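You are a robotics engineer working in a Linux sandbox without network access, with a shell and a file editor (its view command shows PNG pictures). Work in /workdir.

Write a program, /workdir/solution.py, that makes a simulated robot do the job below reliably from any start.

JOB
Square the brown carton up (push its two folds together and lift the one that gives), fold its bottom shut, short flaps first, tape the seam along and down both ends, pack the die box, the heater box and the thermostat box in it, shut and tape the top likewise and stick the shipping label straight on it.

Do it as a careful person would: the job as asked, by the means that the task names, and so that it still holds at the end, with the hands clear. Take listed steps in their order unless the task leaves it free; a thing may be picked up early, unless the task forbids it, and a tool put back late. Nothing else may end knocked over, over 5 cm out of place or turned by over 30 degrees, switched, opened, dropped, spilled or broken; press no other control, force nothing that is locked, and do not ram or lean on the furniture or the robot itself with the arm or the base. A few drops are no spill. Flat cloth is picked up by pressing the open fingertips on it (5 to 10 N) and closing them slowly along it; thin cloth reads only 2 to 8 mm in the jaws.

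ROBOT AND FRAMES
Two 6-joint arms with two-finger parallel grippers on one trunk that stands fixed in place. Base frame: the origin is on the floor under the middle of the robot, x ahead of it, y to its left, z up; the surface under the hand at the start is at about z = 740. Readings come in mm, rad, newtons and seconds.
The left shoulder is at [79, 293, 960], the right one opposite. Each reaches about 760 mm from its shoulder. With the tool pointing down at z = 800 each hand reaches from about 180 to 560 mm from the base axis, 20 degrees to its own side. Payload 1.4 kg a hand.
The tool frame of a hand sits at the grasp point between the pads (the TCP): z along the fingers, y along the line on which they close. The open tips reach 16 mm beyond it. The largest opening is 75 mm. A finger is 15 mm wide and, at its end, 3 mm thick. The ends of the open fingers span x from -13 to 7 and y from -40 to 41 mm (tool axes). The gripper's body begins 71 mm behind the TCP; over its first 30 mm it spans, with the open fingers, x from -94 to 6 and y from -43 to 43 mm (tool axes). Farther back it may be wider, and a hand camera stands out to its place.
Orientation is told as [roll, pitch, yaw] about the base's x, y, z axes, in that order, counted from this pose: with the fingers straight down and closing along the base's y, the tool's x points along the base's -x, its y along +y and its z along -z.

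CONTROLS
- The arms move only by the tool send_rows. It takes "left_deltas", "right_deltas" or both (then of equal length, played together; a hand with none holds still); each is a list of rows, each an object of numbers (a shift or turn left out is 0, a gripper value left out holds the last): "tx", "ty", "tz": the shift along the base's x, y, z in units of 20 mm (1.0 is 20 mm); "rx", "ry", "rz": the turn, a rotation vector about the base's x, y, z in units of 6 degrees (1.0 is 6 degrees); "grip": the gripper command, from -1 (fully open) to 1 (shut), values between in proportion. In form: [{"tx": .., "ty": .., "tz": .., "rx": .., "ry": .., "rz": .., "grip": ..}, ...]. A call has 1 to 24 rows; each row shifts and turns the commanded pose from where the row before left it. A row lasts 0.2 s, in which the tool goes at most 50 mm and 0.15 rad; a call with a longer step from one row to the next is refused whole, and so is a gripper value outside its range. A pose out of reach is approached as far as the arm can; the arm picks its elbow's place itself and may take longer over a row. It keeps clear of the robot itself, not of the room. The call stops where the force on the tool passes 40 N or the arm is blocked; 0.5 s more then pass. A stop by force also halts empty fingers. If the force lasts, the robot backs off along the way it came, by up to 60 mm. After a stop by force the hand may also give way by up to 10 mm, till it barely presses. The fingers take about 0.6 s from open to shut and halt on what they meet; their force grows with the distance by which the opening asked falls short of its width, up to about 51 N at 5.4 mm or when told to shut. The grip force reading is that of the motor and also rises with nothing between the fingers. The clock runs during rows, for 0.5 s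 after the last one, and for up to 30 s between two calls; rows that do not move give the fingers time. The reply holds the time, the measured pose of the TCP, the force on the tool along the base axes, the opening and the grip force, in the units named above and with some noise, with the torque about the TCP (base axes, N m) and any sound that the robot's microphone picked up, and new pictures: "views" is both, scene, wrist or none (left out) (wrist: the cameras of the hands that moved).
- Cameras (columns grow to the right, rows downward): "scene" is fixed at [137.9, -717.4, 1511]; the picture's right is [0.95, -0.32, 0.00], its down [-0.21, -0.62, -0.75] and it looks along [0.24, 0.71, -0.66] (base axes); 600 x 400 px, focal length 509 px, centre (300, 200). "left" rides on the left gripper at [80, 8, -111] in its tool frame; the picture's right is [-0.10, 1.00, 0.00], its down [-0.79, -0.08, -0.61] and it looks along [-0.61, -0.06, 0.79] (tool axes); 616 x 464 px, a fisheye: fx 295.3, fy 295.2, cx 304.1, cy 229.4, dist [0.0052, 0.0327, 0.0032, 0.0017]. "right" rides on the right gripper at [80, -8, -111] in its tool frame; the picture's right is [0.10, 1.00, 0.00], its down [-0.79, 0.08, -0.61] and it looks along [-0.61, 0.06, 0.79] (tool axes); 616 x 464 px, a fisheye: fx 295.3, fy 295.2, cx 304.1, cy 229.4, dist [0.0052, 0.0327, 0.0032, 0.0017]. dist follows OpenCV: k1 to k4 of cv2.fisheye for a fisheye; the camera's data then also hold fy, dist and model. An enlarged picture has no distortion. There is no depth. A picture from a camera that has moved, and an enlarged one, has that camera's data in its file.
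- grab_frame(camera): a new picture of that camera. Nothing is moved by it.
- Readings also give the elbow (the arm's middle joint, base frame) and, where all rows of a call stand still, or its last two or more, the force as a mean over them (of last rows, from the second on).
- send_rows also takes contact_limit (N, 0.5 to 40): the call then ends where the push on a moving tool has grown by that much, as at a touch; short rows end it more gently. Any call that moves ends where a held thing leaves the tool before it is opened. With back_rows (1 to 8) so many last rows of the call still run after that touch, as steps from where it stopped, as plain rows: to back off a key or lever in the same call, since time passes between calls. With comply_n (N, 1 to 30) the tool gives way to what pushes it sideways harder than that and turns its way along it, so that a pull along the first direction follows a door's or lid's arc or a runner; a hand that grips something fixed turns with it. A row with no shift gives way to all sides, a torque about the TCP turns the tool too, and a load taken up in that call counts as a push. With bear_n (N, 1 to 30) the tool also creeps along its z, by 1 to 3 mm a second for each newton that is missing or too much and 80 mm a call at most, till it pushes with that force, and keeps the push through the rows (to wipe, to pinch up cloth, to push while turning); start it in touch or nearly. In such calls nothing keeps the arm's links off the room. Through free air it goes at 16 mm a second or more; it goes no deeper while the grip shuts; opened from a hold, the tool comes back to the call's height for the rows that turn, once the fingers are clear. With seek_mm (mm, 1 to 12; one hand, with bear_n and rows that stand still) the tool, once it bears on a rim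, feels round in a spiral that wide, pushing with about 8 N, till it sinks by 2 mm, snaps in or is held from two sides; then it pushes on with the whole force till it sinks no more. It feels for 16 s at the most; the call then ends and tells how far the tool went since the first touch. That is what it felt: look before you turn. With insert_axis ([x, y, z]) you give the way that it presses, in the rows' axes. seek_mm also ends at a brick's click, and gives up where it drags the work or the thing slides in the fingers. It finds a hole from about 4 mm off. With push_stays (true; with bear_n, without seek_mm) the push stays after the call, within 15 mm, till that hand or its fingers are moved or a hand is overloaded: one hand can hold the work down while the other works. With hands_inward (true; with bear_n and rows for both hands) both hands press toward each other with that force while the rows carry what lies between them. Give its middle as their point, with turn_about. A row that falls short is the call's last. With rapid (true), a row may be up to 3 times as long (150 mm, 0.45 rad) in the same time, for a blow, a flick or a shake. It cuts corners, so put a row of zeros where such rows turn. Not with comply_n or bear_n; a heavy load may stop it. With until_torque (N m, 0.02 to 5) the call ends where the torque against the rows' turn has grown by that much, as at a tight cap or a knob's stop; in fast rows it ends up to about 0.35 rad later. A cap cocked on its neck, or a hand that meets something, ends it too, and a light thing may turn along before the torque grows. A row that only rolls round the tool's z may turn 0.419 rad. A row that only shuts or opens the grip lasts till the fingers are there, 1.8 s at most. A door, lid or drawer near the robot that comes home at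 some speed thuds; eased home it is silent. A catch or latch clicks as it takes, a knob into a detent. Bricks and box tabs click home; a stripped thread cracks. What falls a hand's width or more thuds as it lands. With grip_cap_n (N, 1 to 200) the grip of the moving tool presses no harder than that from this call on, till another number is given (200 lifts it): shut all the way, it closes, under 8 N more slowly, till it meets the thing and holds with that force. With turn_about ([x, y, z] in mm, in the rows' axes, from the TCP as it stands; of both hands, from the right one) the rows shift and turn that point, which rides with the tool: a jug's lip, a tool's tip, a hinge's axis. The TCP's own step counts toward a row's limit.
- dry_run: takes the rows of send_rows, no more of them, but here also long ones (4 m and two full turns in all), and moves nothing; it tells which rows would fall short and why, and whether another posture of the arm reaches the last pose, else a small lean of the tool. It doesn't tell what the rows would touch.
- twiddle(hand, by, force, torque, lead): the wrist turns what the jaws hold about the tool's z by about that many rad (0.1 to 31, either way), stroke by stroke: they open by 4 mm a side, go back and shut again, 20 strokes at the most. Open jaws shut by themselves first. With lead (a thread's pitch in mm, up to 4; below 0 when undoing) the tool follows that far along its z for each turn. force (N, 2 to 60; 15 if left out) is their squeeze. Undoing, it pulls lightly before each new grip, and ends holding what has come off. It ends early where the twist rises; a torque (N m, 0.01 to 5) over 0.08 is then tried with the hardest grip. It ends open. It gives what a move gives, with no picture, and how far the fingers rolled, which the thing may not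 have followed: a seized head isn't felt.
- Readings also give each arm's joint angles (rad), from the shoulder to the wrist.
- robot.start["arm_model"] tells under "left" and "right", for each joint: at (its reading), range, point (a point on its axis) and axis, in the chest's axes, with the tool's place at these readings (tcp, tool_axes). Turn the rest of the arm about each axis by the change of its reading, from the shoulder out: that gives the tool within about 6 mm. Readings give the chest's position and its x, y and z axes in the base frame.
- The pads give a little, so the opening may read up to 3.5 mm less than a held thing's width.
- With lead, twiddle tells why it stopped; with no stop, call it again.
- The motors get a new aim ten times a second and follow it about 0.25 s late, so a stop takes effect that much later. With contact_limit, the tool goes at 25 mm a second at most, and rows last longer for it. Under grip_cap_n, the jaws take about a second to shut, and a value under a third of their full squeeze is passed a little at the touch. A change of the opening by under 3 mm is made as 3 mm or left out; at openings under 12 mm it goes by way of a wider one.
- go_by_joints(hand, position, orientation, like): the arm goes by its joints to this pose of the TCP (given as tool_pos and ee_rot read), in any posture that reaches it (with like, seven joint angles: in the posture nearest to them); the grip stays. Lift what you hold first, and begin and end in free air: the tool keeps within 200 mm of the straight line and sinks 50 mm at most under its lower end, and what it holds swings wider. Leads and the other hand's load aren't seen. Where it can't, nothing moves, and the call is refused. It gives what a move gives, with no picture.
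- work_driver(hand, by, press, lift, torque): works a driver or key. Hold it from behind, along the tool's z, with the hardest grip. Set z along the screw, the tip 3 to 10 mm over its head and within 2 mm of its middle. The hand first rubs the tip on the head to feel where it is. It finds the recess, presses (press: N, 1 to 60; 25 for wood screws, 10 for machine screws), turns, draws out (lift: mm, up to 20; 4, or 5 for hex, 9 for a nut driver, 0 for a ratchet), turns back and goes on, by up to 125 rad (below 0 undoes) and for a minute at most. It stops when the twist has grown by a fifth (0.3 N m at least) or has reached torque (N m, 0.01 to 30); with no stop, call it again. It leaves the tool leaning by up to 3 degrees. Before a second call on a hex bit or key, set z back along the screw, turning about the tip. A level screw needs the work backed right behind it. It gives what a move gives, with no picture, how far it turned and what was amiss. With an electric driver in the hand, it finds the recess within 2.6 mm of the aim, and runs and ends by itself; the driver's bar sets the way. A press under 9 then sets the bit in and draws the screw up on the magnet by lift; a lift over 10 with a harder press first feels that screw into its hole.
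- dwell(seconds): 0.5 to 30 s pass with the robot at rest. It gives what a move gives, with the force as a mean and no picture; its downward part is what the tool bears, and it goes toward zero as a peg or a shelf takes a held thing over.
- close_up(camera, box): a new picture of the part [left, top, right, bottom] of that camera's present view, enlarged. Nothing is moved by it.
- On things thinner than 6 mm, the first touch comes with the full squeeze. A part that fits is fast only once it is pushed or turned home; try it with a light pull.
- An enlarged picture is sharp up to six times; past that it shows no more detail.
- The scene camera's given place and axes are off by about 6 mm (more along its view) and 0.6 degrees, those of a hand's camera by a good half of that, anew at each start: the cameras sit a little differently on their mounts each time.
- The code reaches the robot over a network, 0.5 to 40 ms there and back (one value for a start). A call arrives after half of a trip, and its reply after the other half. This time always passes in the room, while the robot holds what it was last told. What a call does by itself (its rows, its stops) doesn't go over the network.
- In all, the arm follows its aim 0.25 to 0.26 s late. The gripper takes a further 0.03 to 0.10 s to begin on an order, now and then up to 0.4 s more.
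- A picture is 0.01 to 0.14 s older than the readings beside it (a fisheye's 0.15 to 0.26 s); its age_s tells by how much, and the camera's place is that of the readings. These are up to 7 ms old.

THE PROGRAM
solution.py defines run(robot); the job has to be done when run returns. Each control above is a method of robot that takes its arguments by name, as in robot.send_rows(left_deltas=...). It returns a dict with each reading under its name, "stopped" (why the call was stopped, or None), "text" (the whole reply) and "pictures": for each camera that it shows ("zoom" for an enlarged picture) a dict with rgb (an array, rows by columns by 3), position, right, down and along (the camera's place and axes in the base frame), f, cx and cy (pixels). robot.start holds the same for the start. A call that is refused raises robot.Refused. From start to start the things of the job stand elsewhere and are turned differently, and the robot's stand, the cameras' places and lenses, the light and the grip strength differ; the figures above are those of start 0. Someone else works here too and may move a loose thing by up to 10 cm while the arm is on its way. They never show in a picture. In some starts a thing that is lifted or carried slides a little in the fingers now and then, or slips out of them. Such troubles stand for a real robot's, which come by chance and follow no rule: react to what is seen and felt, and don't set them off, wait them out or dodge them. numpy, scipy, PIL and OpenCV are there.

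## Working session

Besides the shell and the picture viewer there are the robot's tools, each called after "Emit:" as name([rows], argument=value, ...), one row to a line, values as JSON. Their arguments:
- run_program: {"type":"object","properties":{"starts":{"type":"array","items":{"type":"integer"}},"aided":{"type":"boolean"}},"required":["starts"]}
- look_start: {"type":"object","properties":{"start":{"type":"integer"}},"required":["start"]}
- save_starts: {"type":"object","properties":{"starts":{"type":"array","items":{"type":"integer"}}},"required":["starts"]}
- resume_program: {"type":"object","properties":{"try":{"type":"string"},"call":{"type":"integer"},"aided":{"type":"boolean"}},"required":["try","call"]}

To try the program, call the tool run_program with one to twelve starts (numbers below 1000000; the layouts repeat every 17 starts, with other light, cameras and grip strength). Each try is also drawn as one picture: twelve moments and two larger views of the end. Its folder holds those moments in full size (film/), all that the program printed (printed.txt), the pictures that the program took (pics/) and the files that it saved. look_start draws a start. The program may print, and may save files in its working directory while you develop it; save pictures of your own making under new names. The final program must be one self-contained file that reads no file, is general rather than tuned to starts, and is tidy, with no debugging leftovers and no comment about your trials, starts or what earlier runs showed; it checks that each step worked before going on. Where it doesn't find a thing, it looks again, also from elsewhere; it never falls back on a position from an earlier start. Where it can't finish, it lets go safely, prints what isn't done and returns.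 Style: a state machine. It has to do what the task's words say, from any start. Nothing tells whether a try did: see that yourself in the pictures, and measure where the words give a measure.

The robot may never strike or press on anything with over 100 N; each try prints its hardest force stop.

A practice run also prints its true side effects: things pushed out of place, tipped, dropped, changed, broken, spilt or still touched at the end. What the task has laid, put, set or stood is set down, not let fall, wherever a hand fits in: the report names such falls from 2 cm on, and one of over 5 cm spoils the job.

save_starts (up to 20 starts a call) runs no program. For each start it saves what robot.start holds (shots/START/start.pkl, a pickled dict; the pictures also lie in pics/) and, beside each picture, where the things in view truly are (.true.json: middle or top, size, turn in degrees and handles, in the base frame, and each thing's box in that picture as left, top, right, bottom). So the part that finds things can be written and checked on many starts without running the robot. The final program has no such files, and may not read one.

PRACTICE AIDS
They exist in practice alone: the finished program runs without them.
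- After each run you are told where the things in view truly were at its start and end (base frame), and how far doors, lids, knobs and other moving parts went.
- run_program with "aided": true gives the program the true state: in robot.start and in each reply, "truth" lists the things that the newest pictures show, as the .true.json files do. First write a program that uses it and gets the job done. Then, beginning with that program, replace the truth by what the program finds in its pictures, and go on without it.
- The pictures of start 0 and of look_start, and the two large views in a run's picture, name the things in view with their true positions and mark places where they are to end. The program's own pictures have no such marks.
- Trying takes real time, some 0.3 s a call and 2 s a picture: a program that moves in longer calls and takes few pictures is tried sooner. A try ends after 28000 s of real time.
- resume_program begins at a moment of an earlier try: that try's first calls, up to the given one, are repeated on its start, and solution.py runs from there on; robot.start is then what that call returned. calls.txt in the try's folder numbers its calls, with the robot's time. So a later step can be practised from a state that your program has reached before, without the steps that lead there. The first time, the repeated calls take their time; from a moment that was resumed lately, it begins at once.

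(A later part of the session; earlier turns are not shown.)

```bash
cd /workdir && sed -n 1,380p src/h_job.py
```

```text
# ---------------------------------------------------------------- the job

def tilted(degrees):
    """Tool axes with x along x and the fingers down, but pointing along x by so much."""
    return frame(V(sind(degrees), 0, -cosd(degrees)), x=EX)


def jaws(along, pitch, side, swivel):
    """Tool axes for pinching a sheet that runs along a level way but dips by pitch; the hand may swivel in the sheet's plane."""
    return frame(cosd(pitch)*along - sind(pitch)*EZ, x=side*cross(EZ, along)) @ rot(EY, swivel)


def squaring_axes(h, slant):
    """Tool axes, in the carton's own, of shut fingers that slant along it. The left hand also leans back, away from what lies beyond."""
    return rot(EY, slant) @ rz(90) @ rot(EY, -18*(h == LEFT)) @ DOWN


def box_grips(box, rolls=(0,), shifts=(0, -20, 20)):
    length, width, height = 2*box.form[0].half
    grips = []
    for turn in (0, 180) + (90, 270)*int(length < 70):
        across = length if turn % 180 else width
        for tilt, roll, shift, extra in grid((15, 0, -18, -35, -50), rolls, shifts if length > 70 else (0,), (24, 14)):
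            grips.append(Grip(rz(turn) @ V(shift, 0, height - 4), rz(turn) @ rot(EX, roll) @ tilted(tilt), across, min(75, across + extra),
                              14, 0.3*abs(roll) + 0.05*abs(tilt) + 0.1*abs(shift) + 0.5*(24 - min(extra, 75 - across))))
    return grips


def packing_grips(name):
    _, length, width, height = BOXES[name]
    return [Grip(rz(turn) @ V(12*(length > 70), 0, height - 1), rz(turn) @ tilted(15), width, width + extra, 14, 0.5*(24 - extra))
            for turn in (0, 180) for extra in (23, 14)]


HANDLE = V(-62, -19, 25)
TURNING_GRIPS = [Grip(HANDLE, rot(EY, -pitch) @ DOWN, 20, 52, 200, 0.1*pitch) for pitch in (5, 20, 35)]
TAPING_GRIP = Grip(HANDLE, tilted(33), 20, 52, 200)
ROLLER = V(141, -50, 29)
SHORT_FOLD = ((-2, 58, 0, 2), (20, 55, 20, 4), (41, 43, 45, 4), (52, 22, 70, 4), (53, 2, 90, 4), (52, -11, 90, 4))
LONG_FOLD = ((-4, 58, 0, 2), (8, 58, 15, 5), (20, 56, 25, 7), (41, 43, 45, 7), (52, 22, 70, 6), (53, 4, 90, 6), (53, 2, 90, 9))
PACKING = -137
HAND_RIM = np.vstack([grid(np.linspace(-94, 6, 6), (-43, 43), (-71,)), grid((-94, -44, 6), (-26, 26), (-58,)), grid((-33, 6), (-10, 10), (-22,))])
LANES = {'die box': (1, 42, 44, 16), 'heater box': (1, 40, -21, 2), 'thermostat box': (-1, 65, 3, 7)}


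class Job(Hands):
    """The state machine. Each state looks, acts, checks what came of it and names the next state."""

    TRIES = 7
    REMEDIES = {'pack': 'find_box', 'ready_box': 'find_box'}
    STEPS = ('square the carton up', 'fold the bottom shut', 'tape the bottom', 'pack the boxes', 'shut the top', 'tape the top',
             'stick the label on straight')

    def __init__(self, rig):
        super().__init__(rig)
        self.visits, self.troubled, self.gun_moved = collections.Counter(), False, False
        self.folded = self.taped = 0
        self.fold_height, self.label_hold, self.order, self.done = 6.8, (1, 0), list(LANES), set()

    def step(self, state):
        if self.troubled:
            self.recover()
        return getattr(self, state)()

    def run(self, state='survey'):
        while state != 'end':
            stage = state, self.carton.form.lower_shut, self.folded, self.taped, len(self.packed)
            self.tries = self.visits[stage] = self.visits[stage] + 1
            if self.tries > self.TRIES*(2 if state == 'square_up' else 1):
                state = {'return_gun': 'withdraw', 'withdraw': 'end'}.get(state, 'return_gun')
                continue
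            try:
                state = self.step(state)
            except Trouble as why:
                print(f"{state.replace('_', ' ')}: {why}")
                state, self.troubled = why.remedy or self.REMEDIES.get(state, state), True
        left = [step for step in self.STEPS if step not in self.done] + ['put the tape gun back']*self.gun_moved
        print('Not done: ' + ', '.join(left) if left else 'The job is done.')

    def recover(self):
        """Frees the hands, so that a state can begin anew."""
        self.back_off()
        for h, (name, _) in list(self.held.items()):
            self.put(h, self.things[name].x)
        self.troubled = False

    def survey(self):
        self.sight.survey()
        self.measure_table()
        return 'ready_gun'

    def measure_table(self):
        """The table reaches at least as far as what stands on it; the room's wall may be right beside that."""
        feet = np.vstack([self.things[name].corners() for name in (*BOXES, 'label feeder')] + [self.carton.place - 70*EX])
        self.feet, self.left_end = feet, max(340, feet[:, 1].max())
        self.space.room_parts.append(Block((500, self.left_end + 290, 1000), (2000, 400, 2000)))

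    def front(self, y):
        """From where on there is table for certain."""
        return np.minimum(330, (self.feet[:, 0] + 0.12*np.abs(self.feet[:, 1] - np.asarray(y)[..., None])).min(-1))

    def best_grip(self, h, name, grips, *states):
        rate = np.min([self.rate_grips(h, name, grips, x) for x in states], 0)
        worth = np.minimum(rate, 15) - [grip.cost for grip in grips] - 100*(rate < 3)
        return grips[np.argmax(worth)], worth.max()

    def gun_stand(self):
        """Where the gun lies so that the hand can take it from the front, out of the carton's way."""
        gun, roll, options = self.things['tape gun'], GUN[1].centre*FLAT, []
        start = on_table(self.gun_home) + rz(self.gun_home[2]) @ roll
        for dx, dy, yaw in grid((0, -30, 30, -60, -90), (0, -35, -70, 30), (45, 39, 58, 70, 82)):
            x = V(*(start + V(dx, dy, 0) - rz(yaw) @ roll)[:2], yaw)
            balls = gun.balls()
            room = (self.space.distance(on_table(x) + balls[:, :3] @ rz(yaw).T, ['tape gun']) - balls[:, 3]).min()
            reach = min(*(self.rate_grips(RIGHT, 'tape gun', [TAPING_GRIP], x + off)[0] for off in (V(12, -12, 4), V(-12, 12, -4))),
                        self.best_grip(RIGHT, 'tape gun', TURNING_GRIPS, gun.x, x)[1] + 8)
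            cost = 0.03*(abs(dx) + abs(dy)) + 0.1*max(0, start[1] + dy + 470) + 0.2*max(0, self.front(x[1]) + 40 - start[0] - dx)
            options.append((min(room, 25) + min(reach, 18) - cost, x))
        return max(options, key=lambda option: option[0])[1]

    def move_gun(self, x):
        gun = self.things['tape gun']
        self.take(RIGHT, 'tape gun', self.best_grip(RIGHT, 'tape gun', TURNING_GRIPS, gun.x, x)[0])
        grip, self.gun_moved = self.held[RIGHT][1], True
        self.rig.move(right=[grip.goal(gun.x + s*(x - gun.x), up=25) for s in (0.5, 1)], speed=100, turn=30)
        self.put(RIGHT, x)

    def ready_gun(self):
        self.sight.locate('tape gun')
        if not self.gun_moved:
            self.gun_home = self.things['tape gun'].x.copy()
        self.move_gun(self.gun_stand())
        return 'make_room'

    def squaring_room(self, x):
        """Points that the carton and the hands pass while it is squared up."""
        wall = [(-170 - d, v, d + 5) for d in range(0, 101, 20) for v in np.linspace(-121, 121, 9)]
        hands = [u*EX + (HAND_RIM - back*EZ) @ squaring_axes(h, slant).T
                 for h, u, slant, back in ((LEFT, -185, -28, 16), (LEFT, -190, -41, 16), (LEFT, -190, -41, 55), (RIGHT, 186, 25, 16))]
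        return np.vstack([on_table(x) + np.vstack([wall, *hands]) @ rz(x[2]).T, self.sweep([x], [0])])

    def working_room(self, place):
        """Points that the standing carton passes as it is turned."""
        return on_table(place) + np.array([r*toward(a) + z*EZ for r in (50, 100, 135) for a in range(0, 360, 12) for z in (20, 75)])

    def choose_places(self):
        """Where the carton is squared up, and where it then stands."""
        fixed, yaw = ['carton', *BOXES], self.carton.x[2]
        front = float(self.front(-120))

        def worth(points, enough=20):
            near = np.minimum(self.space.distance(points, ['carton']), 15)
            return 2*min(self.space.distance(points, fixed).min(), enough) + 0.3*np.mean(np.sort(near)[:10]).clip(-20)
        self.bench = max(grid((370, 385, 400, 415), range(-170, -99, 15)),
                         key=lambda p: worth(self.working_room(p)) - 0.1*abs(p[1] + 125) - 0.15*abs(p[0] - max(385, front + 90)))
        base = self.rig.arm[LEFT].base
        self.packing_place = max(((base + r*toward(a))[:2] for r, a in grid((490, 505, 518), np.arange(-55.5, -46, 1.5))),
                                 key=lambda p: worth(self.working_room(p)) - 0.15*abs(p[0] - max(370, front + 70)) - 0.02*norm(p - base[:2]))
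        self.flat_place = max(grid(range(320, 441, 20), range(-260, -39, 15), yaw + wrap(V(-90, -98, -82) - yaw)),
                              key=lambda x: worth(self.squaring_room(x), 28) - 0.4*abs(wrap(x[2] + 90))
                              - 0.04*abs(x[1] + 130) - 0.1*abs(x[0] - 385) - 0.3*max(0, front + 60 - x[0]))
        states, sides, _ = self.way_for_carton(self.flat_place, BOXES)
        self.keep_free = np.vstack([self.sweep(states, sides), self.squaring_room(self.flat_place), self.packing_room()])

    def packing_room(self):
        return np.vstack([self.working_room(self.bench), self.working_room(self.packing_place)])

    def rate_packing(self, name, xs, **changes):
        """How well a box in these states can be taken when its turn has come, and the carton stands ready."""
        places, R = np.column_stack([xs[:, :2], np.full(len(xs), TABLE)]), turns(xs[:, 2])
        gone = dict.fromkeys(self.order[:self.order.index(name) + 1])
        with self.space.supposing(changes | gone | {'carton': bulk(V(*self.packing_place, PACKING), (216, 156, 176))}):
            return np.max([np.min([self.space.rate(LEFT, places + R @ (grip.at - back*grip.R[:, 2]), R @ grip.R, TCP, gap=grip.opening)
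                                   for back in (0, 35, 70)], 0) for grip in packing_grips(name)], 0)

    def spots_for(self, name, keep_free, needed):
        """Free places for a box, the handiest first; it can be taken from there for packing at least as well as needed."""
        xs = grid(range(220, 541, 20), np.arange(60, self.left_end, 20), range(0, 180, 15))
        R, part = turns(xs[:, 2]), box_forms(name)[0][0]
        places = np.column_stack([xs[:, :2], np.full(len(xs), TABLE)])
        rim = places[:, None] + (part.centre + grid(np.linspace(-1, 1, 6), (-1, 0, 1), (0,))*part.half) @ np.swapaxes(R, 1, 2)
        room = self.space.distance(rim, [name]).min(1)
        keep = (room > 16) & (rim[..., 1].max(1) < self.left_end) & (rim[..., 0].min(1) > self.front(xs[:, 1]) - 10)
        xs, R, places, room = xs[keep], R[keep], places[keep], room[keep]
        aside, reach = part.distance((keep_free - places[:, None]) @ R).min(1), self.rate_packing(name, xs)
        worth = (np.clip(reach, -5, 15) + 0.4*np.minimum(room, 50) + np.minimum(aside, 22)
                 - 0.02*np.linalg.norm(places - self.things[name].place, axis=1))
        return [xs[k] for k in np.argsort(-worth) if reach[k] > needed and aside[k] > 8]

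    def move_box(self, name, keep_free, needed):
        """Sets a box down at a better place, and flat if it lies on its side; tells whether the hand could get it to one."""
        box, options = self.things[name], []
        _, width, height = 2*box.form[0].half
        grips = [grip for grip in box_grips(box) if width > height or grip.width == width]
        rates = self.rate_grips(LEFT, name, grips, box.x)
        if rates.max() < 3:
            return self.drag_box(name)

        def tipped(grip, side):
            """The grip in which a box on its side stands on an edge, and falls flat when it is let go."""
            turn = rot(EX, 58*side)
            return grip.moved(side*(turn @ V(0, width/2, 0) + height/2*EY), turn) if width < height else grip
        ways = [(grip, side, rate) for grip, rate in zip(grips, rates) if rate > 3 for side in (1, -1)[:1 + int(width < height)]]
        earlier = self.order[len(self.packed):self.order.index(name)]
        ends, flat = [tipped(grip, side) for grip, side, _ in ways], box_forms(name)[0]
        for spot in self.spots_for(name, keep_free, needed)[:120]:
            found = [(min(rate, end, 15) - grip.cost, grip, side, x) for x in (spot, spot - V(0, 0, 180))
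                     for (grip, side, rate), end in zip(ways, self.rate_grips(LEFT, name, ends, x)) if end > 3]
            if found and len(options) < 12:
                worth, *how = max(found, key=lambda option: option[0])
                there = {name: bulk(spot, 2*flat[0].half)}
                spared = sum(min(5, self.rate_packing(other, self.things[other].x[None], **there)[0]) for other in earlier)
                options.append((worth + spared - 0.3*len(options), *how))
            elif found:
                break
        if options:
            _, grip, side, x = max(options, key=lambda option: option[0])
            self.take(LEFT, name, grip)
            self.held[LEFT], box.form = (name, tipped(self.held[LEFT][1], side)), flat
            self.put(LEFT, x)
        return bool(options)

    def drag_box(self, name):
        """Slides a box that the hand can only take askew to where it gets at it better; tells whether it could."""
        box = self.things[name]
        grip, worth = self.best_grip(LEFT, name, box_grips(box, range(-30, 31, 10), range(-44, 45, 22)), box.x)
        balls, square, options = box.balls(), box_grips(box), []
        for shift in grid(range(-75, 76, 25), range(-75, 76, 25), (0,)):
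            way = box.place + balls[:, :3] @ box.axes.T + np.linspace(0, 1, 5)[:, None, None]*shift
            room, (x, y, _) = (self.space.distance(way, [name]) - balls[:, 3]).min(1), way[-1].T
            on_top = (shift[0] > 0 or x.min() > self.front(y).max()) and (shift[1] <= 0 or y.max() < self.left_end)
            if on_top and room.min() >= min(room[0], 5) and self.rate_grips(LEFT, name, [grip], box.x + shift)[0] > 3:
                options.append((self.best_grip(LEFT, name, square, box.x + shift)[1] + 0.1*min(room[-1], 40) - 0.02*norm(shift), box.x + shift))
        better, x = max(options, key=lambda option: option[0], default=(-100, None))
        if min(worth, better) < -50:
            return False
        self.grasp(LEFT, name, grip)
        self.rig.move(left=self.held[LEFT][1].goal(x, up=1, push=TOUCH), speed=50)
        self.leave(LEFT, x)
        return True

    def take_stock(self):
        for name in self.things:
            self.sight.locate(name)
        return 'make_room' if self.carton.flat else 'square_up'

    def make_room(self):
        """Moves the boxes that lie where the carton has to go."""
        self.choose_places()
        for name in self.order:
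            if self.things[name].blocks()[0].distance(self.keep_free).min() < 6:
                self.sight.locate(name)
                if self.move_box(name, self.keep_free, -100):
                    return 'make_room'
        return 'square_up'

    def square_up(self):
        """Opens the carton, unless it shows to be open."""
        carton = self.carton
        self.sight.locate('carton')
        carton.skews = ()
        if carton.x[3] > 70:
            return 'stand_up'
        if carton.x[3] < 9:
            carton.x[3], carton.doubt[3] = 2, 0
            clear = self.space.distance(self.squaring_room(carton.x[:3]), ['carton']).min() > 14
            if not clear or (np.abs(carton.x[:3] - self.flat_place) > V(30, 25, 7)).any():
                self.shift_carton(self.flat_place, V(12, 8, 5))
        elif self.space.distance(self.squaring_room(carton.x[:3] + V(*(70 - 70*cosd(carton.x[3]))*carton.axes[:2, 0], 0)), ['carton']).min() < 5:
            return self.push_back()
        u = carton.axes[:, 0]
        anchor, hinge = self.touch_folds(u)
        try:
            self.lift_fold(anchor, hinge, u)
            self.overbend(anchor, hinge, u)
        finally:
            carton.x[:2], carton.skews, carton.doubt[3] = (anchor + 103*u)[:2], (85, 58, 30, 2), 12
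            self.lose_sight(carton.place + 30*u, (320, 250, 150))
        return 'square_up'

    def push_back(self):
        """Pushes the half open carton by its left fold to where the left hand has room."""
        carton = self.carton
        u = carton.axes[:, 0]
        start = carton.place - (114 + 70*cosd(carton.x[3]))*u + 2*EZ
        end = start + max(30, (on_table(self.flat_place) - 170*toward(self.flat_place[2]) - start) @ u)*u
        axes = rz(carton.x[2]) @ self.lean(LEFT, (12, 4, -4), [(start + up*EZ, carton.x[2]) for up in (0, 90)], [(end, carton.x[2])])
        self.space.approach(left=Goal(start + 90*EZ, axes, 0))
        self.sight.recheck('carton', LEFT)
        self.rig.move(left=[Goal(start - 4*EZ, push=TOUCH), Goal(start, push=TOUCH), Goal(end, push=2*u), Goal(end - 15*u + 60*EZ)], speed=60)
        carton.x[:2] += (end - start)[:2]
        carton.skews = (carton.x[3],)
        return 'square_up'

    def slanted(self, h, degrees):
        return self.carton.axes @ squaring_axes(h, degrees)

    def touch_folds(self, u):
        """Plants the left fingers behind the left fold and sets the right ones to the right fold, at just its height.

        Returns where the left ones are, and the crease about which the right ones then swing."""
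        rig, carton = self.rig, self.carton
        half, rise = 100 + 70*cosd(carton.x[3]), 140*(sind(carton.x[3]) - sind(2))

        def tips(height, **how):
            return {LEFT: Goal(carton.place - (half + 12)*u + height*EZ, self.slanted(LEFT, -28), 0, **how),
                    RIGHT: Goal(carton.place + (half + 16)*u + (height + rise)*EZ, self.slanted(RIGHT, 25), 0, **how)}
        self.space.approach(**tips(70))
        self.sight.recheck('carton', *HANDS)
        rig.move(**tips(22), settle=2)
        rig.move(**tips(-7, push=TOUCH), speed=60)
        expect(rig.lag(LEFT)[2] < 16, "the left hand doesn't get down to the table", 'take_stock')
        level = rig.where(RIGHT)[2] + 0.32*rig.force(RIGHT)[2] + self.fold_height if carton.flat else TABLE + rise
        foot, aim = rig.where(LEFT)*FLAT, level
        rig.move(left=Goal(rig.where(LEFT), push=-7*EZ))
        for _ in range(4):
            rig.move(right=Goal(foot + (2*half + 26)*u + aim*EZ), speed=40, settle=0.8)
            rig.move(right=Goal(foot + (2*half - 12)*u + aim*EZ, push=TOUCH), speed=25)
            anchor, start = rig.where(LEFT), rig.where(RIGHT)
            if abs(level - start[2]) < 1.2 or not carton.flat:
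                break
            aim += 0.8*(level - start[2])
        return anchor, start - 140*(cosd(carton.x[3])*u + sind(carton.x[3])*EZ)

    def lift_fold(self, anchor, hinge, u):
        """Pushes the folds together and lifts the right one, till the walls are past square."""
        rig, skew = self.rig, self.carton.x[3]

        def push(angle, force):
            at = hinge + 140*(cosd(angle)*u + sind(angle)*EZ)
            line = unit(at - anchor)
            return (Goal(R=self.slanted(LEFT, -max(28, angle - 60)), push=max(0, force - 4)*line - 7*EZ),
                    Goal(at, self.slanted(RIGHT, 25 + 0.3*min(angle, 40)), push=-force*line))

        def go(*steps):
            for left, right in (push(*step) for step in steps if step[0] >= skew):
                rig.move(left=left, right=right, speed=60)
            return norm(rig.where(RIGHT) - rig.where(LEFT))
        if self.carton.flat:
            for force in (8, 16):
                span = go((skew, force))
                if span < 325:
                    self.fold_height -= 1.8
                    raise Trouble('the fingers slip over the fold')
            if span - go((8, 16), (15, 16), (25, 12)) < 2.5:
                go((12, 12), (skew, 8), (skew, 0))
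                self.fold_height += 1.3
                raise Trouble("the carton doesn't open")
        go((25, 5), (40, 4), (55, 2), (70, 2), (85, 2), (100, 2))
        expect(norm(rig.lag(RIGHT)) < 25, "the fold doesn't rise")

    def overbend(self, anchor, hinge, u):
        """Hooks the right fingers over the raised fold and holds the walls well past square, so that they stay up."""
        rig, corner = self.rig, hinge + 140*(cosd(100)*u + sind(100)*EZ) + 3*(EZ - u)

        def over(at, slant, beyond=20):
            return Goal(at + rot(cross(EZ, u), slant - 17) @ (2*u - beyond*EZ), self.slanted(RIGHT, slant) @ rot(EY, 0.6*slant - 12), push=TOUCH)

        def swing(radius, *angles):
            rig.move(right=[over(corner - 144*EZ + radius*(cosd(a)*u + sind(a)*EZ), -25) for a in angles], speed=60)
        rig.move(right=[over(corner, 20, 8), over(corner, 0, 14), over(corner - 4*EZ, -25)], speed=40)
        rig.move(left=[Goal(anchor + 12*(EZ - u), push=TOUCH), Goal(anchor + 110*EZ - 90*u), Goal(anchor + 170*EZ - 200*u)], speed=100)
        swing(140, 105, 120, 132, 141)
        rig.call('dwell', seconds=20)
        swing(144, 135, 120, 105, 90, 75)
        rig.move(right=Goal(corner + 70*u + 41*EZ))

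    def stand_up(self):
        """Stands the lying carton on its far end."""
        carton = self.carton
        self.sight.locate('carton')
        if carton.form.lying:
            self.roll_carton(38 if carton.form.lower_shut else 33, 33, self.bench, carton.form._replace(lying=False))
            self.sight.locate('carton')
            expect(not carton.form.lying, "the carton doesn't stand")
        carton.forms, carton.doubt[3:] = [], (4, 3, 3, 3, 3)
        self.folded = self.taped = 0
        self.done.add('square the carton up')
        return 'find_box' if carton.form.lower_shut else 'fold_short_flap'
```

```bash
cd /workdir && cat src/b_arm.py src/d_space.py
```

```text
class Arm:
    """Kinematics of one arm, and what it takes to make its soft joints arrive.

    Joint angles are those of the motors; the true arm differs from them by offset, and is shifted as a whole."""
    UPPER, FORE, CRANK, WRIST, HAND = 264.0, math.hypot(245, 60), math.atan2(60, 245), 74.0, V(44, 0, 166.35)
    STIFFNESS = V(80, 80, 80, 10, 10, 10)
    FRICTION = V(6, 21, 19, 21, 17, 17)*1e-3
    TIPS, FINGERS, PALM, HAND_BALLS, LINKS = 8, 26, 36, 41, 16

    def __init__(self, hand, start):
        self.side = 1 if hand == LEFT else -1
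        self.base = V(*start['chest position']) + V(60, 300*self.side, 0)
        self.low, self.high = np.delete(start['arm_model'][hand]['range'], 2, axis=0).T
        self.offset, self.shift = np.zeros(6), np.zeros(3)
        self.load, self.held, self.gap, self.restraint = None, np.zeros((0, 4)), 75.0, 1.0
        self.sag, self.drag = np.zeros(6), self.FRICTION.copy()
        self.doubt = np.array([np.diag([10e-3, 0.3*f])**2 for f in self.FRICTION])

    def rest(self, q):
        """Takes this posture as both wanted and commanded."""
        self.q = self.believed = self.seen = self.command = q
        self.lean, self.effort, self.trim = np.zeros((3, 6))

    def plane(self, azimuth):
        c, s = np.cos(azimuth)[..., None], np.sin(azimuth)[..., None]
        return c*EX + s*EY, c*EY - s*EX

    def chain(self, q):
        """Shoulder, elbow, knuckle, wrist and TCP, the tool's axes and the six joint axes."""
        q = (q + self.offset)[..., None]
        out, left = self.plane(-self.side*q[..., 0, 0])

        def link(angle):
            return np.sin(angle)*out + np.cos(angle)*EZ
        pitch = q[..., 1:4, :].sum(-2)
        shoulder = self.base + self.shift + 20*out
        elbow = shoulder + self.UPPER*link(q[..., 1, :])
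        knuckle = elbow + self.FORE*link(q[..., 1, :] + q[..., 2, :] - self.CRANK)
        wrist = knuckle + self.WRIST*link(pitch)
        back = link(pitch + math.pi/2)
        z = np.sin(q[..., 4, :])*link(pitch) - self.side*np.cos(q[..., 4, :])*left
        x = np.cos(q[..., 5, :])*back - self.side*np.sin(q[..., 5, :])*cross(z, back)
        tcp = wrist + self.HAND[0]*x + self.HAND[2]*z
        axes = [-self.side*EZ + 0*z, left, left, left, -self.side*back, -self.side*z]
        return np.stack([shoulder, elbow, knuckle, wrist, tcp], -2), np.stack([x, cross(z, x), z], -1), np.stack(axes, -2)

    def pose(self, q):
        points, R, _ = self.chain(q)
        return points[..., 4, :], R

    def solve(self, p, R):
        """Joint angles for poses of the TCP, and by how many degrees they are within reach."""
        x, z = R[..., 0], R[..., 2]
        wrist = p - R @ self.HAND - self.base - self.shift
        azimuth = np.arctan2(wrist[..., 1], wrist[..., 0])
        out, left = self.plane(azimuth)
        pitch = (np.arctan2(dot(z, out), z[..., 2]) + 1) % (2*math.pi) - 1
        back = np.cos(pitch)[..., None]*out - np.sin(pitch)[..., None]*EZ
        a, b = dot(wrist, out) - 20 - self.WRIST*np.sin(pitch), wrist[..., 2] - self.WRIST*np.cos(pitch)
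        bend = np.arccos(np.clip((a*a + b*b - self.UPPER**2 - self.FORE**2)/(2*self.UPPER*self.FORE), -1, 1))
        lift = np.arctan2(a, b) - np.arctan2(self.FORE*np.sin(bend), self.UPPER + self.FORE*np.cos(bend))
        q = np.stack([-self.side*azimuth, lift, bend + self.CRANK, pitch - lift - bend - self.CRANK,
                      np.arccos(np.clip(-self.side*dot(z, left), -1, 1)),
                      -self.side*np.arctan2(dot(cross(back, x), z), dot(back, x))], -1) - self.offset
        return q, self.margin(q) - np.maximum(0, np.hypot(a, b) - self.UPPER - self.FORE)

    def margin(self, q):
        """Degrees to the joints' ends, to the stretched elbow and to the wrist over the shoulder."""
        lift, bend, pitch = q[..., 1], q[..., 2] - self.CRANK, q[..., 1:4].sum(-1)
        reach = 20 + self.UPPER*np.sin(lift) + self.FORE*np.sin(lift + bend) + self.WRIST*np.sin(pitch)
        ends = np.degrees(np.minimum(q - self.low, self.high - q).min(-1))
        return np.minimum(np.minimum(ends, np.degrees(bend) - 15), (reach - 90)/3)

    def levers(self, q, point):
        """How a point of the tool moves with each joint."""
        points, R, axes = self.chain(q)
        return cross(axes, points[4] + R @ point - np.vstack([self.base, points[[0, 1, 2, 3, 3]]]))

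    def windup(self, q, force, point):
        """How far the joints must be wound up to bear the load and exert this force at a point of the tool.

        It is kept short of the lag at which the robot takes the arm to be blocked."""
        torque = self.levers(q, point) @ force
        if self.load is not None:
            torque = torque + self.load[0]*self.levers(q, self.load[1])[:, 2]
        wound = torque/1000/self.STIFFNESS + self.trim
        return wound/max(1, norm(wound @ self.levers(q, TCP))/(6.8*norm(force) if norm(force) > 7 else 48/self.restraint))

    def aim(self, q, effort):
        """The posture to command so that the joints come to q."""
        self.lean = np.clip(self.lean + (q - self.believed)/0.004, -1, 1)
        self.q = self.believed = q
        self.effort = effort
        self.command = np.clip(q + self.sag + self.lean*self.drag + effort, self.low + 0.01, self.high - 0.01)
        self.command[2] = max(self.command[2], self.CRANK + 0.1)
        return self.command

    def observe(self, q):
        """In free air: learns each joint's sag and friction (a Kalman filter) from where it came to rest."""
        moved, wound = q - self.seen, self.command - q - self.effort
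        for j in range(6):
            P = self.doubt[j] + np.diag([2e-3 + 0.01*min(1.0, norm(moved)), 3e-4])**2
            if abs(self.lean[j]) > 0.95 and moved[j]*self.lean[j] > 0.006:
                H = V(1, np.sign(self.lean[j]))
                gain = P @ H/(H @ P @ H + 4e-3**2)
                step = gain*np.clip(wound[j] - self.sag[j] - H[1]*self.drag[j], -0.04, 0.04)
                self.sag[j] += step[0]
                self.drag[j] = np.clip(self.drag[j] + step[1], 0.4*self.FRICTION[j], 2*self.FRICTION[j])
                P = P - np.outer(gain, H @ P)
            self.doubt[j] = P
        self.sag = np.clip(self.sag, wound - 1.2*self.drag, wound + 1.2*self.drag)
        self.lean = np.clip((wound - self.sag)/self.drag, -1, 1)
        self.believed = self.seen = q

    def steer(self, q, normals, point, gain):
        """In touch: winds the joints up against the error that lies across these directions."""
        error = self.q - q
        if len(normals):
            N = self.levers(self.q, point) @ np.array(normals).T
            give = N/self.STIFFNESS[:, None]
            error = error - give @ np.linalg.solve(N.T @ give, N.T @ error)
        self.trim = self.trim + gain*error

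    def spheres(self, q, gap=None):
        """Centres and radii of balls that cover the arm, the hand and what it holds; the fingertips come first."""
        half = (self.gap if gap is None else gap)/2
        fingers = [(x, s*(half + r - 1), z, r) for z, xs, r in (
            (12, (-3, 2), 4), (-2, (-11, 0), 6), (-18, (-22, -2), 8), (-35, (-38, -21, -4), 10), (-53, (-72, -50, -28, -7), 13))
            for x in xs for s in (-1, 1)]
        body = [(x, y, -84, 14) for x in (-80, -56, -32, -8) for y in (-29, 29)] + [(-80, 0, -84, 14), (-8, 0, -84, 14)]
        rest = [(-44, 0, -115, 31), (-44, 0, -145, 33), (20, 0, -115, 10), (50, 0, -120, 10), (90, 0, -121, 20)]
        local = np.vstack([fingers + body + rest, self.held])
        points, R, axes = self.chain(q)
        shoulder, elbow, knuckle, wrist, tcp = (points[..., k, :] for k in range(5))
        crank = elbow + 60*unit(cross(knuckle - elbow, axes[..., 2, :]))
        out, up = self.side*axes[..., 4, :], (knuckle - wrist)/self.WRIST
        links = [wrist, wrist + 45*out] + [wrist + 74*out + 18*(a*up + b*axes[..., 3, :]) for a in (-1, 1) for b in (-1, 1)]
        links += [knuckle + s*(crank - knuckle) for s in (0, 0.25, 0.5, 0.75, 1)]
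        links += [elbow + s*(shoulder - elbow) for s in (0, 0.25, 0.5, 0.75, 1)]
        centres = np.concatenate([tcp[..., None, :] + local[:, :3] @ np.swapaxes(R, -1, -2), np.stack(links, -2)], -2)
        return centres, np.concatenate([local[:, 3], [38, 34, 16, 16, 16, 16, 42, 38, 38, 45, 50, 48, 40, 40, 40, 45]])


class Goal:
    """Where a point of the tool is to go, with the tool's axes and the opening; any push means that it touches."""

    def __init__(self, at=None, R=None, gap=None, push=None, point=TIP, q=None):
        self.at, self.R, self.gap, self.point, self.q = at, R, gap, point, q
        self.touch = push is not None
        self.push = push if self.touch else np.zeros(3)


class Rig:
    """Both arms: turns goals into rows and keeps the readings."""

    def __init__(self, robot):
        self.robot, self.now, self.heard = robot, robot.start, ''
        self.arm, self.nominal = ({h: Arm(h, robot.start) for h in HANDS} for _ in range(2))
        self.sent, self.adrift, self.berth = {}, set(), 0
        for h in HANDS:
            self.rest(h)

    def rest(self, h):
        self.arm[h].rest(self.joints(h))
        self.sent[h] = self.reading(h)

    def realign(self):
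        """After a stop the commanded pose isn't known for sure; a move by the joints, in free air, sets it anew."""
        for h in sorted(self.adrift):
            self.adrift.remove(h)
            p, R = self.sent[h]
            self.call('go_by_joints', hand=h, position=p.tolist(), orientation=Rotation.from_matrix(R @ DOWN).as_euler('xyz').tolist(),
                      like=list(self.now[h + '_joint angles']))
            self.arm[h].observe(self.joints(h))

    def call(self, name, **arguments):
        try:
            reply = getattr(self.robot, name)(**arguments)
        except self.robot.Refused as why:
            raise Trouble(f'the robot refused: {why}') from why
        if 'left_tool_pos' in reply:
            self.now = reply
        self.heard += ''.join(line for line in reply['text'].split('\n') if line.startswith('heard'))
        return reply

    def reading(self, h):
        return V(*self.now[h + '_tool_pos']), Rotation.from_euler('xyz', self.now[h + '_ee_rot']).as_matrix() @ DOWN

    def joints(self, h):
        return self.nominal[h].solve(*self.reading(h))[0]

    def pose(self, h):
        return self.arm[h].pose(self.joints(h))

    def where(self, h, point=TIP):
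        p, R = self.pose(h)
        return p + R @ point

    def wanted(self, h, point=TIP):
        p, R = self.arm[h].pose(self.arm[h].q)
        return p + R @ point, R

    def lag(self, h, point=TIP):
        return self.where(h, point) - self.wanted(h, point)[0]

    def force(self, h):
        return V(*self.now[h + '_contact_force'])

    def gap(self, h):
        return self.now[h + '_finger_gap']

    def leg(self, h, goal, speed, turn):
        """Number of rows to a goal, and the joints as a function of the share of the way."""
        arm = self.arm[h]
        q0, (p0, R0) = arm.q, self.wanted(h, goal.point)
        if goal.q is not None:
            p, R = arm.pose(q0 + np.linspace(0, 1, 6)[:, None]*(goal.q - q0))
            way = np.linalg.norm(np.diff(p + R @ goal.point, axis=0), axis=1).max()*5
            swing = max(norm(log_rot(b @ a.T)) for a, b in zip(R, R[1:]))*5
            return max(way/speed, math.degrees(max(swing, np.abs(goal.q - q0).max()/1.5))/turn)/0.2, lambda s: q0 + s*(goal.q - q0)
        shift = np.zeros(3) if goal.at is None else goal.at - p0
        swing = np.zeros(3) if goal.R is None else log_rot(goal.R @ R0.T)

        def joints(s):
            R = exp_rot(s*swing) @ R0
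            q, margin = arm.solve(p0 + s*shift - R @ goal.point, R)
            self.margin = min(self.margin, margin)
            return np.clip(q, arm.low + 0.02, arm.high - 0.02)
        return max(norm(shift)/speed, math.degrees(norm(swing))/turn)/0.2, joints

    def move(self, speed=230, turn=40, hold=0, settle=0, cap=None, **ways):
        """Moves the named hands through their goals, in step; with settle, till they are that near (mm)."""
        ways = {h: w if isinstance(w, list) else [w] for h, w in ways.items() if w}
        rows = {h: [] for h in ways}
        self.margin = 90.0
        last = max(map(len, ways.values())) - 1
        for k in range(last + 1):
            goals = {h: w[min(k, len(w) - 1)] for h, w in ways.items()}
            legs = {h: self.leg(h, g, speed, turn) for h, g in goals.items()}
            length = max(leg[0] for leg in legs.values())
            head, tail = [0.5]*int(k == 0 and length > 1.5), [0.6, 0.25]*(k == last)
            steps = head + [1.0]*max(k < last, math.ceil(length - sum(head + tail) - 0.05)) + tail
            effort = {h: self.arm[h].effort for h in ways}
            for h, g in goals.items():
                self.arm[h].trim = self.arm[h].trim*g.touch
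            for s in np.cumsum(steps)/sum(steps):
                aims = {}
                for h, g in goals.items():
                    arm, q = self.arm[h], legs[h][1](s)
                    wound = (1 - s)*effort[h] + s*arm.windup(q, g.push, g.point)
                    aims[h] = self.nominal[h].pose(arm.aim(q, wound))
                self.add_rows(rows, aims, goals)
        self.send({h: r + [{'tx': 0.0}]*hold for h, r in rows.items()}, **({'grip_cap_n': cap} if cap else {}))
        free = [h for h, g in goals.items() if not g.touch]
        for h in goals:
            if h in free and h not in self.adrift:
                self.arm[h].observe(self.joints(h))
            self.arm[h].seen = self.joints(h)
        for _ in range(3*bool(settle)):
            off = {h: Goal(point=goals[h].point) for h in free if norm(self.lag(h, goals[h].point)) > settle}
            if off:
                self.move(**off)

    def steer(self, h, normals=(), point=TIP, gain=0.6):
        self.arm[h].steer(self.joints(h), normals, point, gain)

    def add_rows(self, rows, aims, goals):
        steps = {h: np.concatenate([(p - self.sent[h][0])/20, np.degrees(log_rot(R @ self.sent[h][1].T))/6])
                 for h, (p, R) in aims.items()}
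        parts = math.ceil(max(max(norm(s[:3])/2.48, norm(s[3:])/1.42, 1e-6) for s in steps.values()))
        for h, step in steps.items():
            row = dict(zip(('tx', 'ty', 'tz', 'rx', 'ry', 'rz'), map(float, step/parts)))
            if goals[h].gap is not None:
                row['grip'] = float(np.clip(1 - goals[h].gap/37.5, -1, 1))
            rows[h] += [row]*parts
            self.sent[h] = aims[h]

    def send(self, rows, **options):
        for i in range(0, len(next(iter(rows.values()))), 24):
            reply = self.call('send_rows', **{h + '_deltas': r[i:i + 24] for h, r in rows.items()}, **options)
            for h in HANDS:
                self.arm[h].gap = self.gap(h)
            if reply['stopped'] or 'out of reach' in reply['text']:
                for h in rows:
                    self.arm[h].restraint += 0.15*(f'({h} hand): the arm was blocked' in reply['text'] and self.arm[h].effort.any())
                    self.rest(h)
                self.adrift |= set(rows)
                self.berth += 6*("robot's body" in reply['text'])
                raise Trouble(f"the {' and '.join(rows)} hand was stopped: {reply['stopped'] or 'out of reach'}")


# ---------------------------------------------------------------- free space

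class Space:
    """Plans the arms' ways among the things that are known."""

    def __init__(self, rig):
        self.rig, self.arm, self.things = rig, rig.arm, {}
        chest = V(*rig.now['chest position'])
        self.body = [Block(chest - 390*EZ, (392, 1100, 600)), Block(chest - 260*EZ, (216, 1000, 600))]
        self.room_parts = [Block((500, 0, TABLE - 200), (2000, 3000, 400))]
        self.random = np.random.default_rng(0)

    @contextlib.contextmanager
    def supposing(self, changes):
        """For a while other things stand in for the named ones; None takes one away."""
        before = self.things
        self.things = {name: thing for name, thing in (before | changes).items() if thing}
        try:
            yield
        finally:
            self.things = before

    def blocks(self, without=()):
        return [block for name, thing in self.things.items() if name not in without for block in thing.blocks()]

    def distance(self, points, without=()):
        """From each point to the nearest thing."""
        return np.min([block.distance(points) for block in self.blocks(without)], 0)

    def clearance(self, h, q, gap=None, without=(), touching=(), tips=True):
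        """Least distance from an arm in these postures to the things, the table and the robot's body.

        The things without are left out; those that it is touching don't count for the fingers, nor does anything for loose tips."""
        centres, radii = self.arm[h].spheres(q, gap)
        body = [Block(block.centre, 2*(block.half + self.rig.berth)) for block in self.body]
        parts = [(body, slice(7 - Arm.LINKS)), (self.blocks([*without, *touching]) + self.room_parts, slice(0 if tips else Arm.TIPS, None)),
                 ([block for name in touching for block in self.things[name].blocks()], slice(Arm.FINGERS, None))]
        return np.min([(block.distance(centres[..., balls, :]) - radii[balls]).min(-1) for blocks, balls in parts for block in blocks], 0)

    def apart(self, left, right, gaps=(None, None)):
        """Least distance between the arms in these postures."""
        (a, ra), (b, rb) = self.arm[LEFT].spheres(left, gaps[0]), self.arm[RIGHT].spheres(right, gaps[1])
        square = dot(a, a)[..., :, None] + dot(b, b)[..., None, :] - 2*a @ np.swapaxes(b, -1, -2)
        return (np.sqrt(np.maximum(square, 0)) - ra[:, None] - rb).min((-1, -2))

    def room(self, moving, gap=None):
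        """Clearance of the moving arms, also from each other."""
        q = {h: moving.get(h, self.arm[h].q) for h in HANDS}
        least = self.apart(q[LEFT], q[RIGHT]) - 25
        for h in moving:
            least = np.minimum(least, self.clearance(h, q[h]))
        return least

    def free(self, start, end, need):
        """Is the straight way by the joints clear? Near its ends less room will do."""
        n = 2 + int(max(np.abs(end[h] - start[h]).max() for h in end)/0.05)
        s = np.linspace(0, 1, n)
        room = self.room({h: start[h] + s[:, None]*(end[h] - start[h]) for h in end})
        steps = np.arange(n)
        return bool((room >= np.minimum(need, np.minimum(room[0] + 3*steps, room[-1] + 3*steps[::-1]) - 2)).all())

    def route(self, h, end):
        """Postures that lead one arm to a posture."""
        arm = self.arm[h]
        start = arm.q
        lifted = np.array([arm.solve(p + up*EZ, R)[0] for p, R in map(arm.pose, (start, end)) for up in (50, 100, 160, 230)])
        for need in (25, 12):
            if self.free({h: start}, {h: end}, need):
                return [end]
            share = self.random.uniform(size=(600, 1))
            vias = start + share*(end - start) + self.random.normal(size=(600, 6))*0.35*self.random.uniform(0.3, 1.5, (600, 1))
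            vias = np.vstack([lifted, sorted(vias, key=lambda q: norm(q - start) + norm(q - end))])
            vias = vias[arm.margin(vias) > 10]
            first, second = [], []
            for via in vias[self.room({h: vias}) > need + 10][:80]:
                there, onward = self.free({h: start}, {h: via}, need), self.free({h: via}, {h: end}, need)
                if there and onward:
                    return [via, end]
                first += [via]*there
                second += [via]*onward
            pairs = sorted(((a, b) for a in first[:12] for b in second[:12]), key=lambda pair: norm(pair[0] - pair[1]))
            for a, b in pairs[:40]:
                if self.free({h: a}, {h: b}, need):
                    return [a, b, end]
        return None

    def travel(self, gaps={}, **ends):
        """Takes the named arms to these postures: together if that is clear, else one by one."""
        ends = {h: q for h, q in ends.items() if np.abs(q - self.arm[h].q).max() > 0.005 or h in gaps}
        if ends and self.free({h: self.arm[h].q for h in ends}, ends, 25):
            return self.rig.move(**{h: Goal(q=q, gap=gaps.get(h)) for h, q in ends.items()})
        while ends:
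            for h in ends:
                way = self.route(h, ends[h]) if self.room({h: ends[h]}) > -15 else None
                if way is not None:
                    self.rig.move(**{h: [Goal(q=q, gap=gaps.get(h)) for q in way]})
                    del ends[h]
                    break
            else:
                raise Trouble(f"no free way for the {' or '.join(ends)} arm")

    def rate(self, h, at, R, point=TIP, **how):
        """How well poses are reached: the lesser of the joints' margin (degrees) and the clearance (mm)."""
        q, margin = self.arm[h].solve(at - R @ point, R)
        return np.minimum(margin, self.clearance(h, q, **how) + 5)

    def approach(self, **goals):
        """Takes the named hands to goals in free air; the jaws shut on the way, but open only there."""
        gaps = {h: goal.gap for h, goal in goals.items() if goal.gap is not None}
        wider = {h: Goal(gap=gaps.pop(h)) for h in list(gaps) if gaps[h] > self.arm[h].gap + 3}
        self.travel(gaps, **{h: self.posture(h, goal.at, goal.R, goal.point) for h, goal in goals.items()})
        if wider:
            self.rig.move(**wider, hold=1)

    def posture(self, h, at, R, point=TIP):
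        q, margin = self.arm[h].solve(at - R @ point, R)
        if margin < -5:
            raise Trouble(f'out of reach for the {h} arm')
        return q

    def hiding(self, h, q, eye, points):
        """The share of these points that an arm hides from a camera."""
        centres, radii = self.arm[h].spheres(q)
        sight, offset = unit(points - eye), centres - eye
        along = offset @ sight.T
        hit = (dot(offset, offset)[..., None] - along**2 < (radii[:, None] + 8)**2) & (along < np.linalg.norm(points - eye, axis=1))
        return hit.any(-2).mean(-1)

    def make_way(self, eye, points, hands=HANDS, berth=0):
        """Takes the arms out of a camera's sight of these points, and at least a berth away from them."""
        ends = {}
        for h in hands:
            arm = self.arm[h]
            turns = (0, 20) if h == LEFT else (-100, -80, -60, -40, -20, 0, 20)
            q = np.radians([(turn, lift, bend, np.clip(pitch - lift - bend, -70, 70), 90, 0) for turn in turns
                            for lift in (-40, -20, 0, 20) for bend in (60, 80, 100, 120) for pitch in (120, 160)])
            q[:, 5] = np.clip(arm.q[5], -0.8, 0.8)
            q = np.vstack([arm.q, q])
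            near = np.linalg.norm((arm.spheres(q)[0] - points.mean(0))*FLAT, axis=-1).min(1) < berth
            cost = np.abs(q - arm.q).max(1) + 12*self.hiding(h, q, eye, points) + 10*near
            ends[h] = q[np.argmin(cost + 20*((self.room({h: q}) < 30) | (arm.margin(q) < 8)))]
        self.travel(**ends)
```

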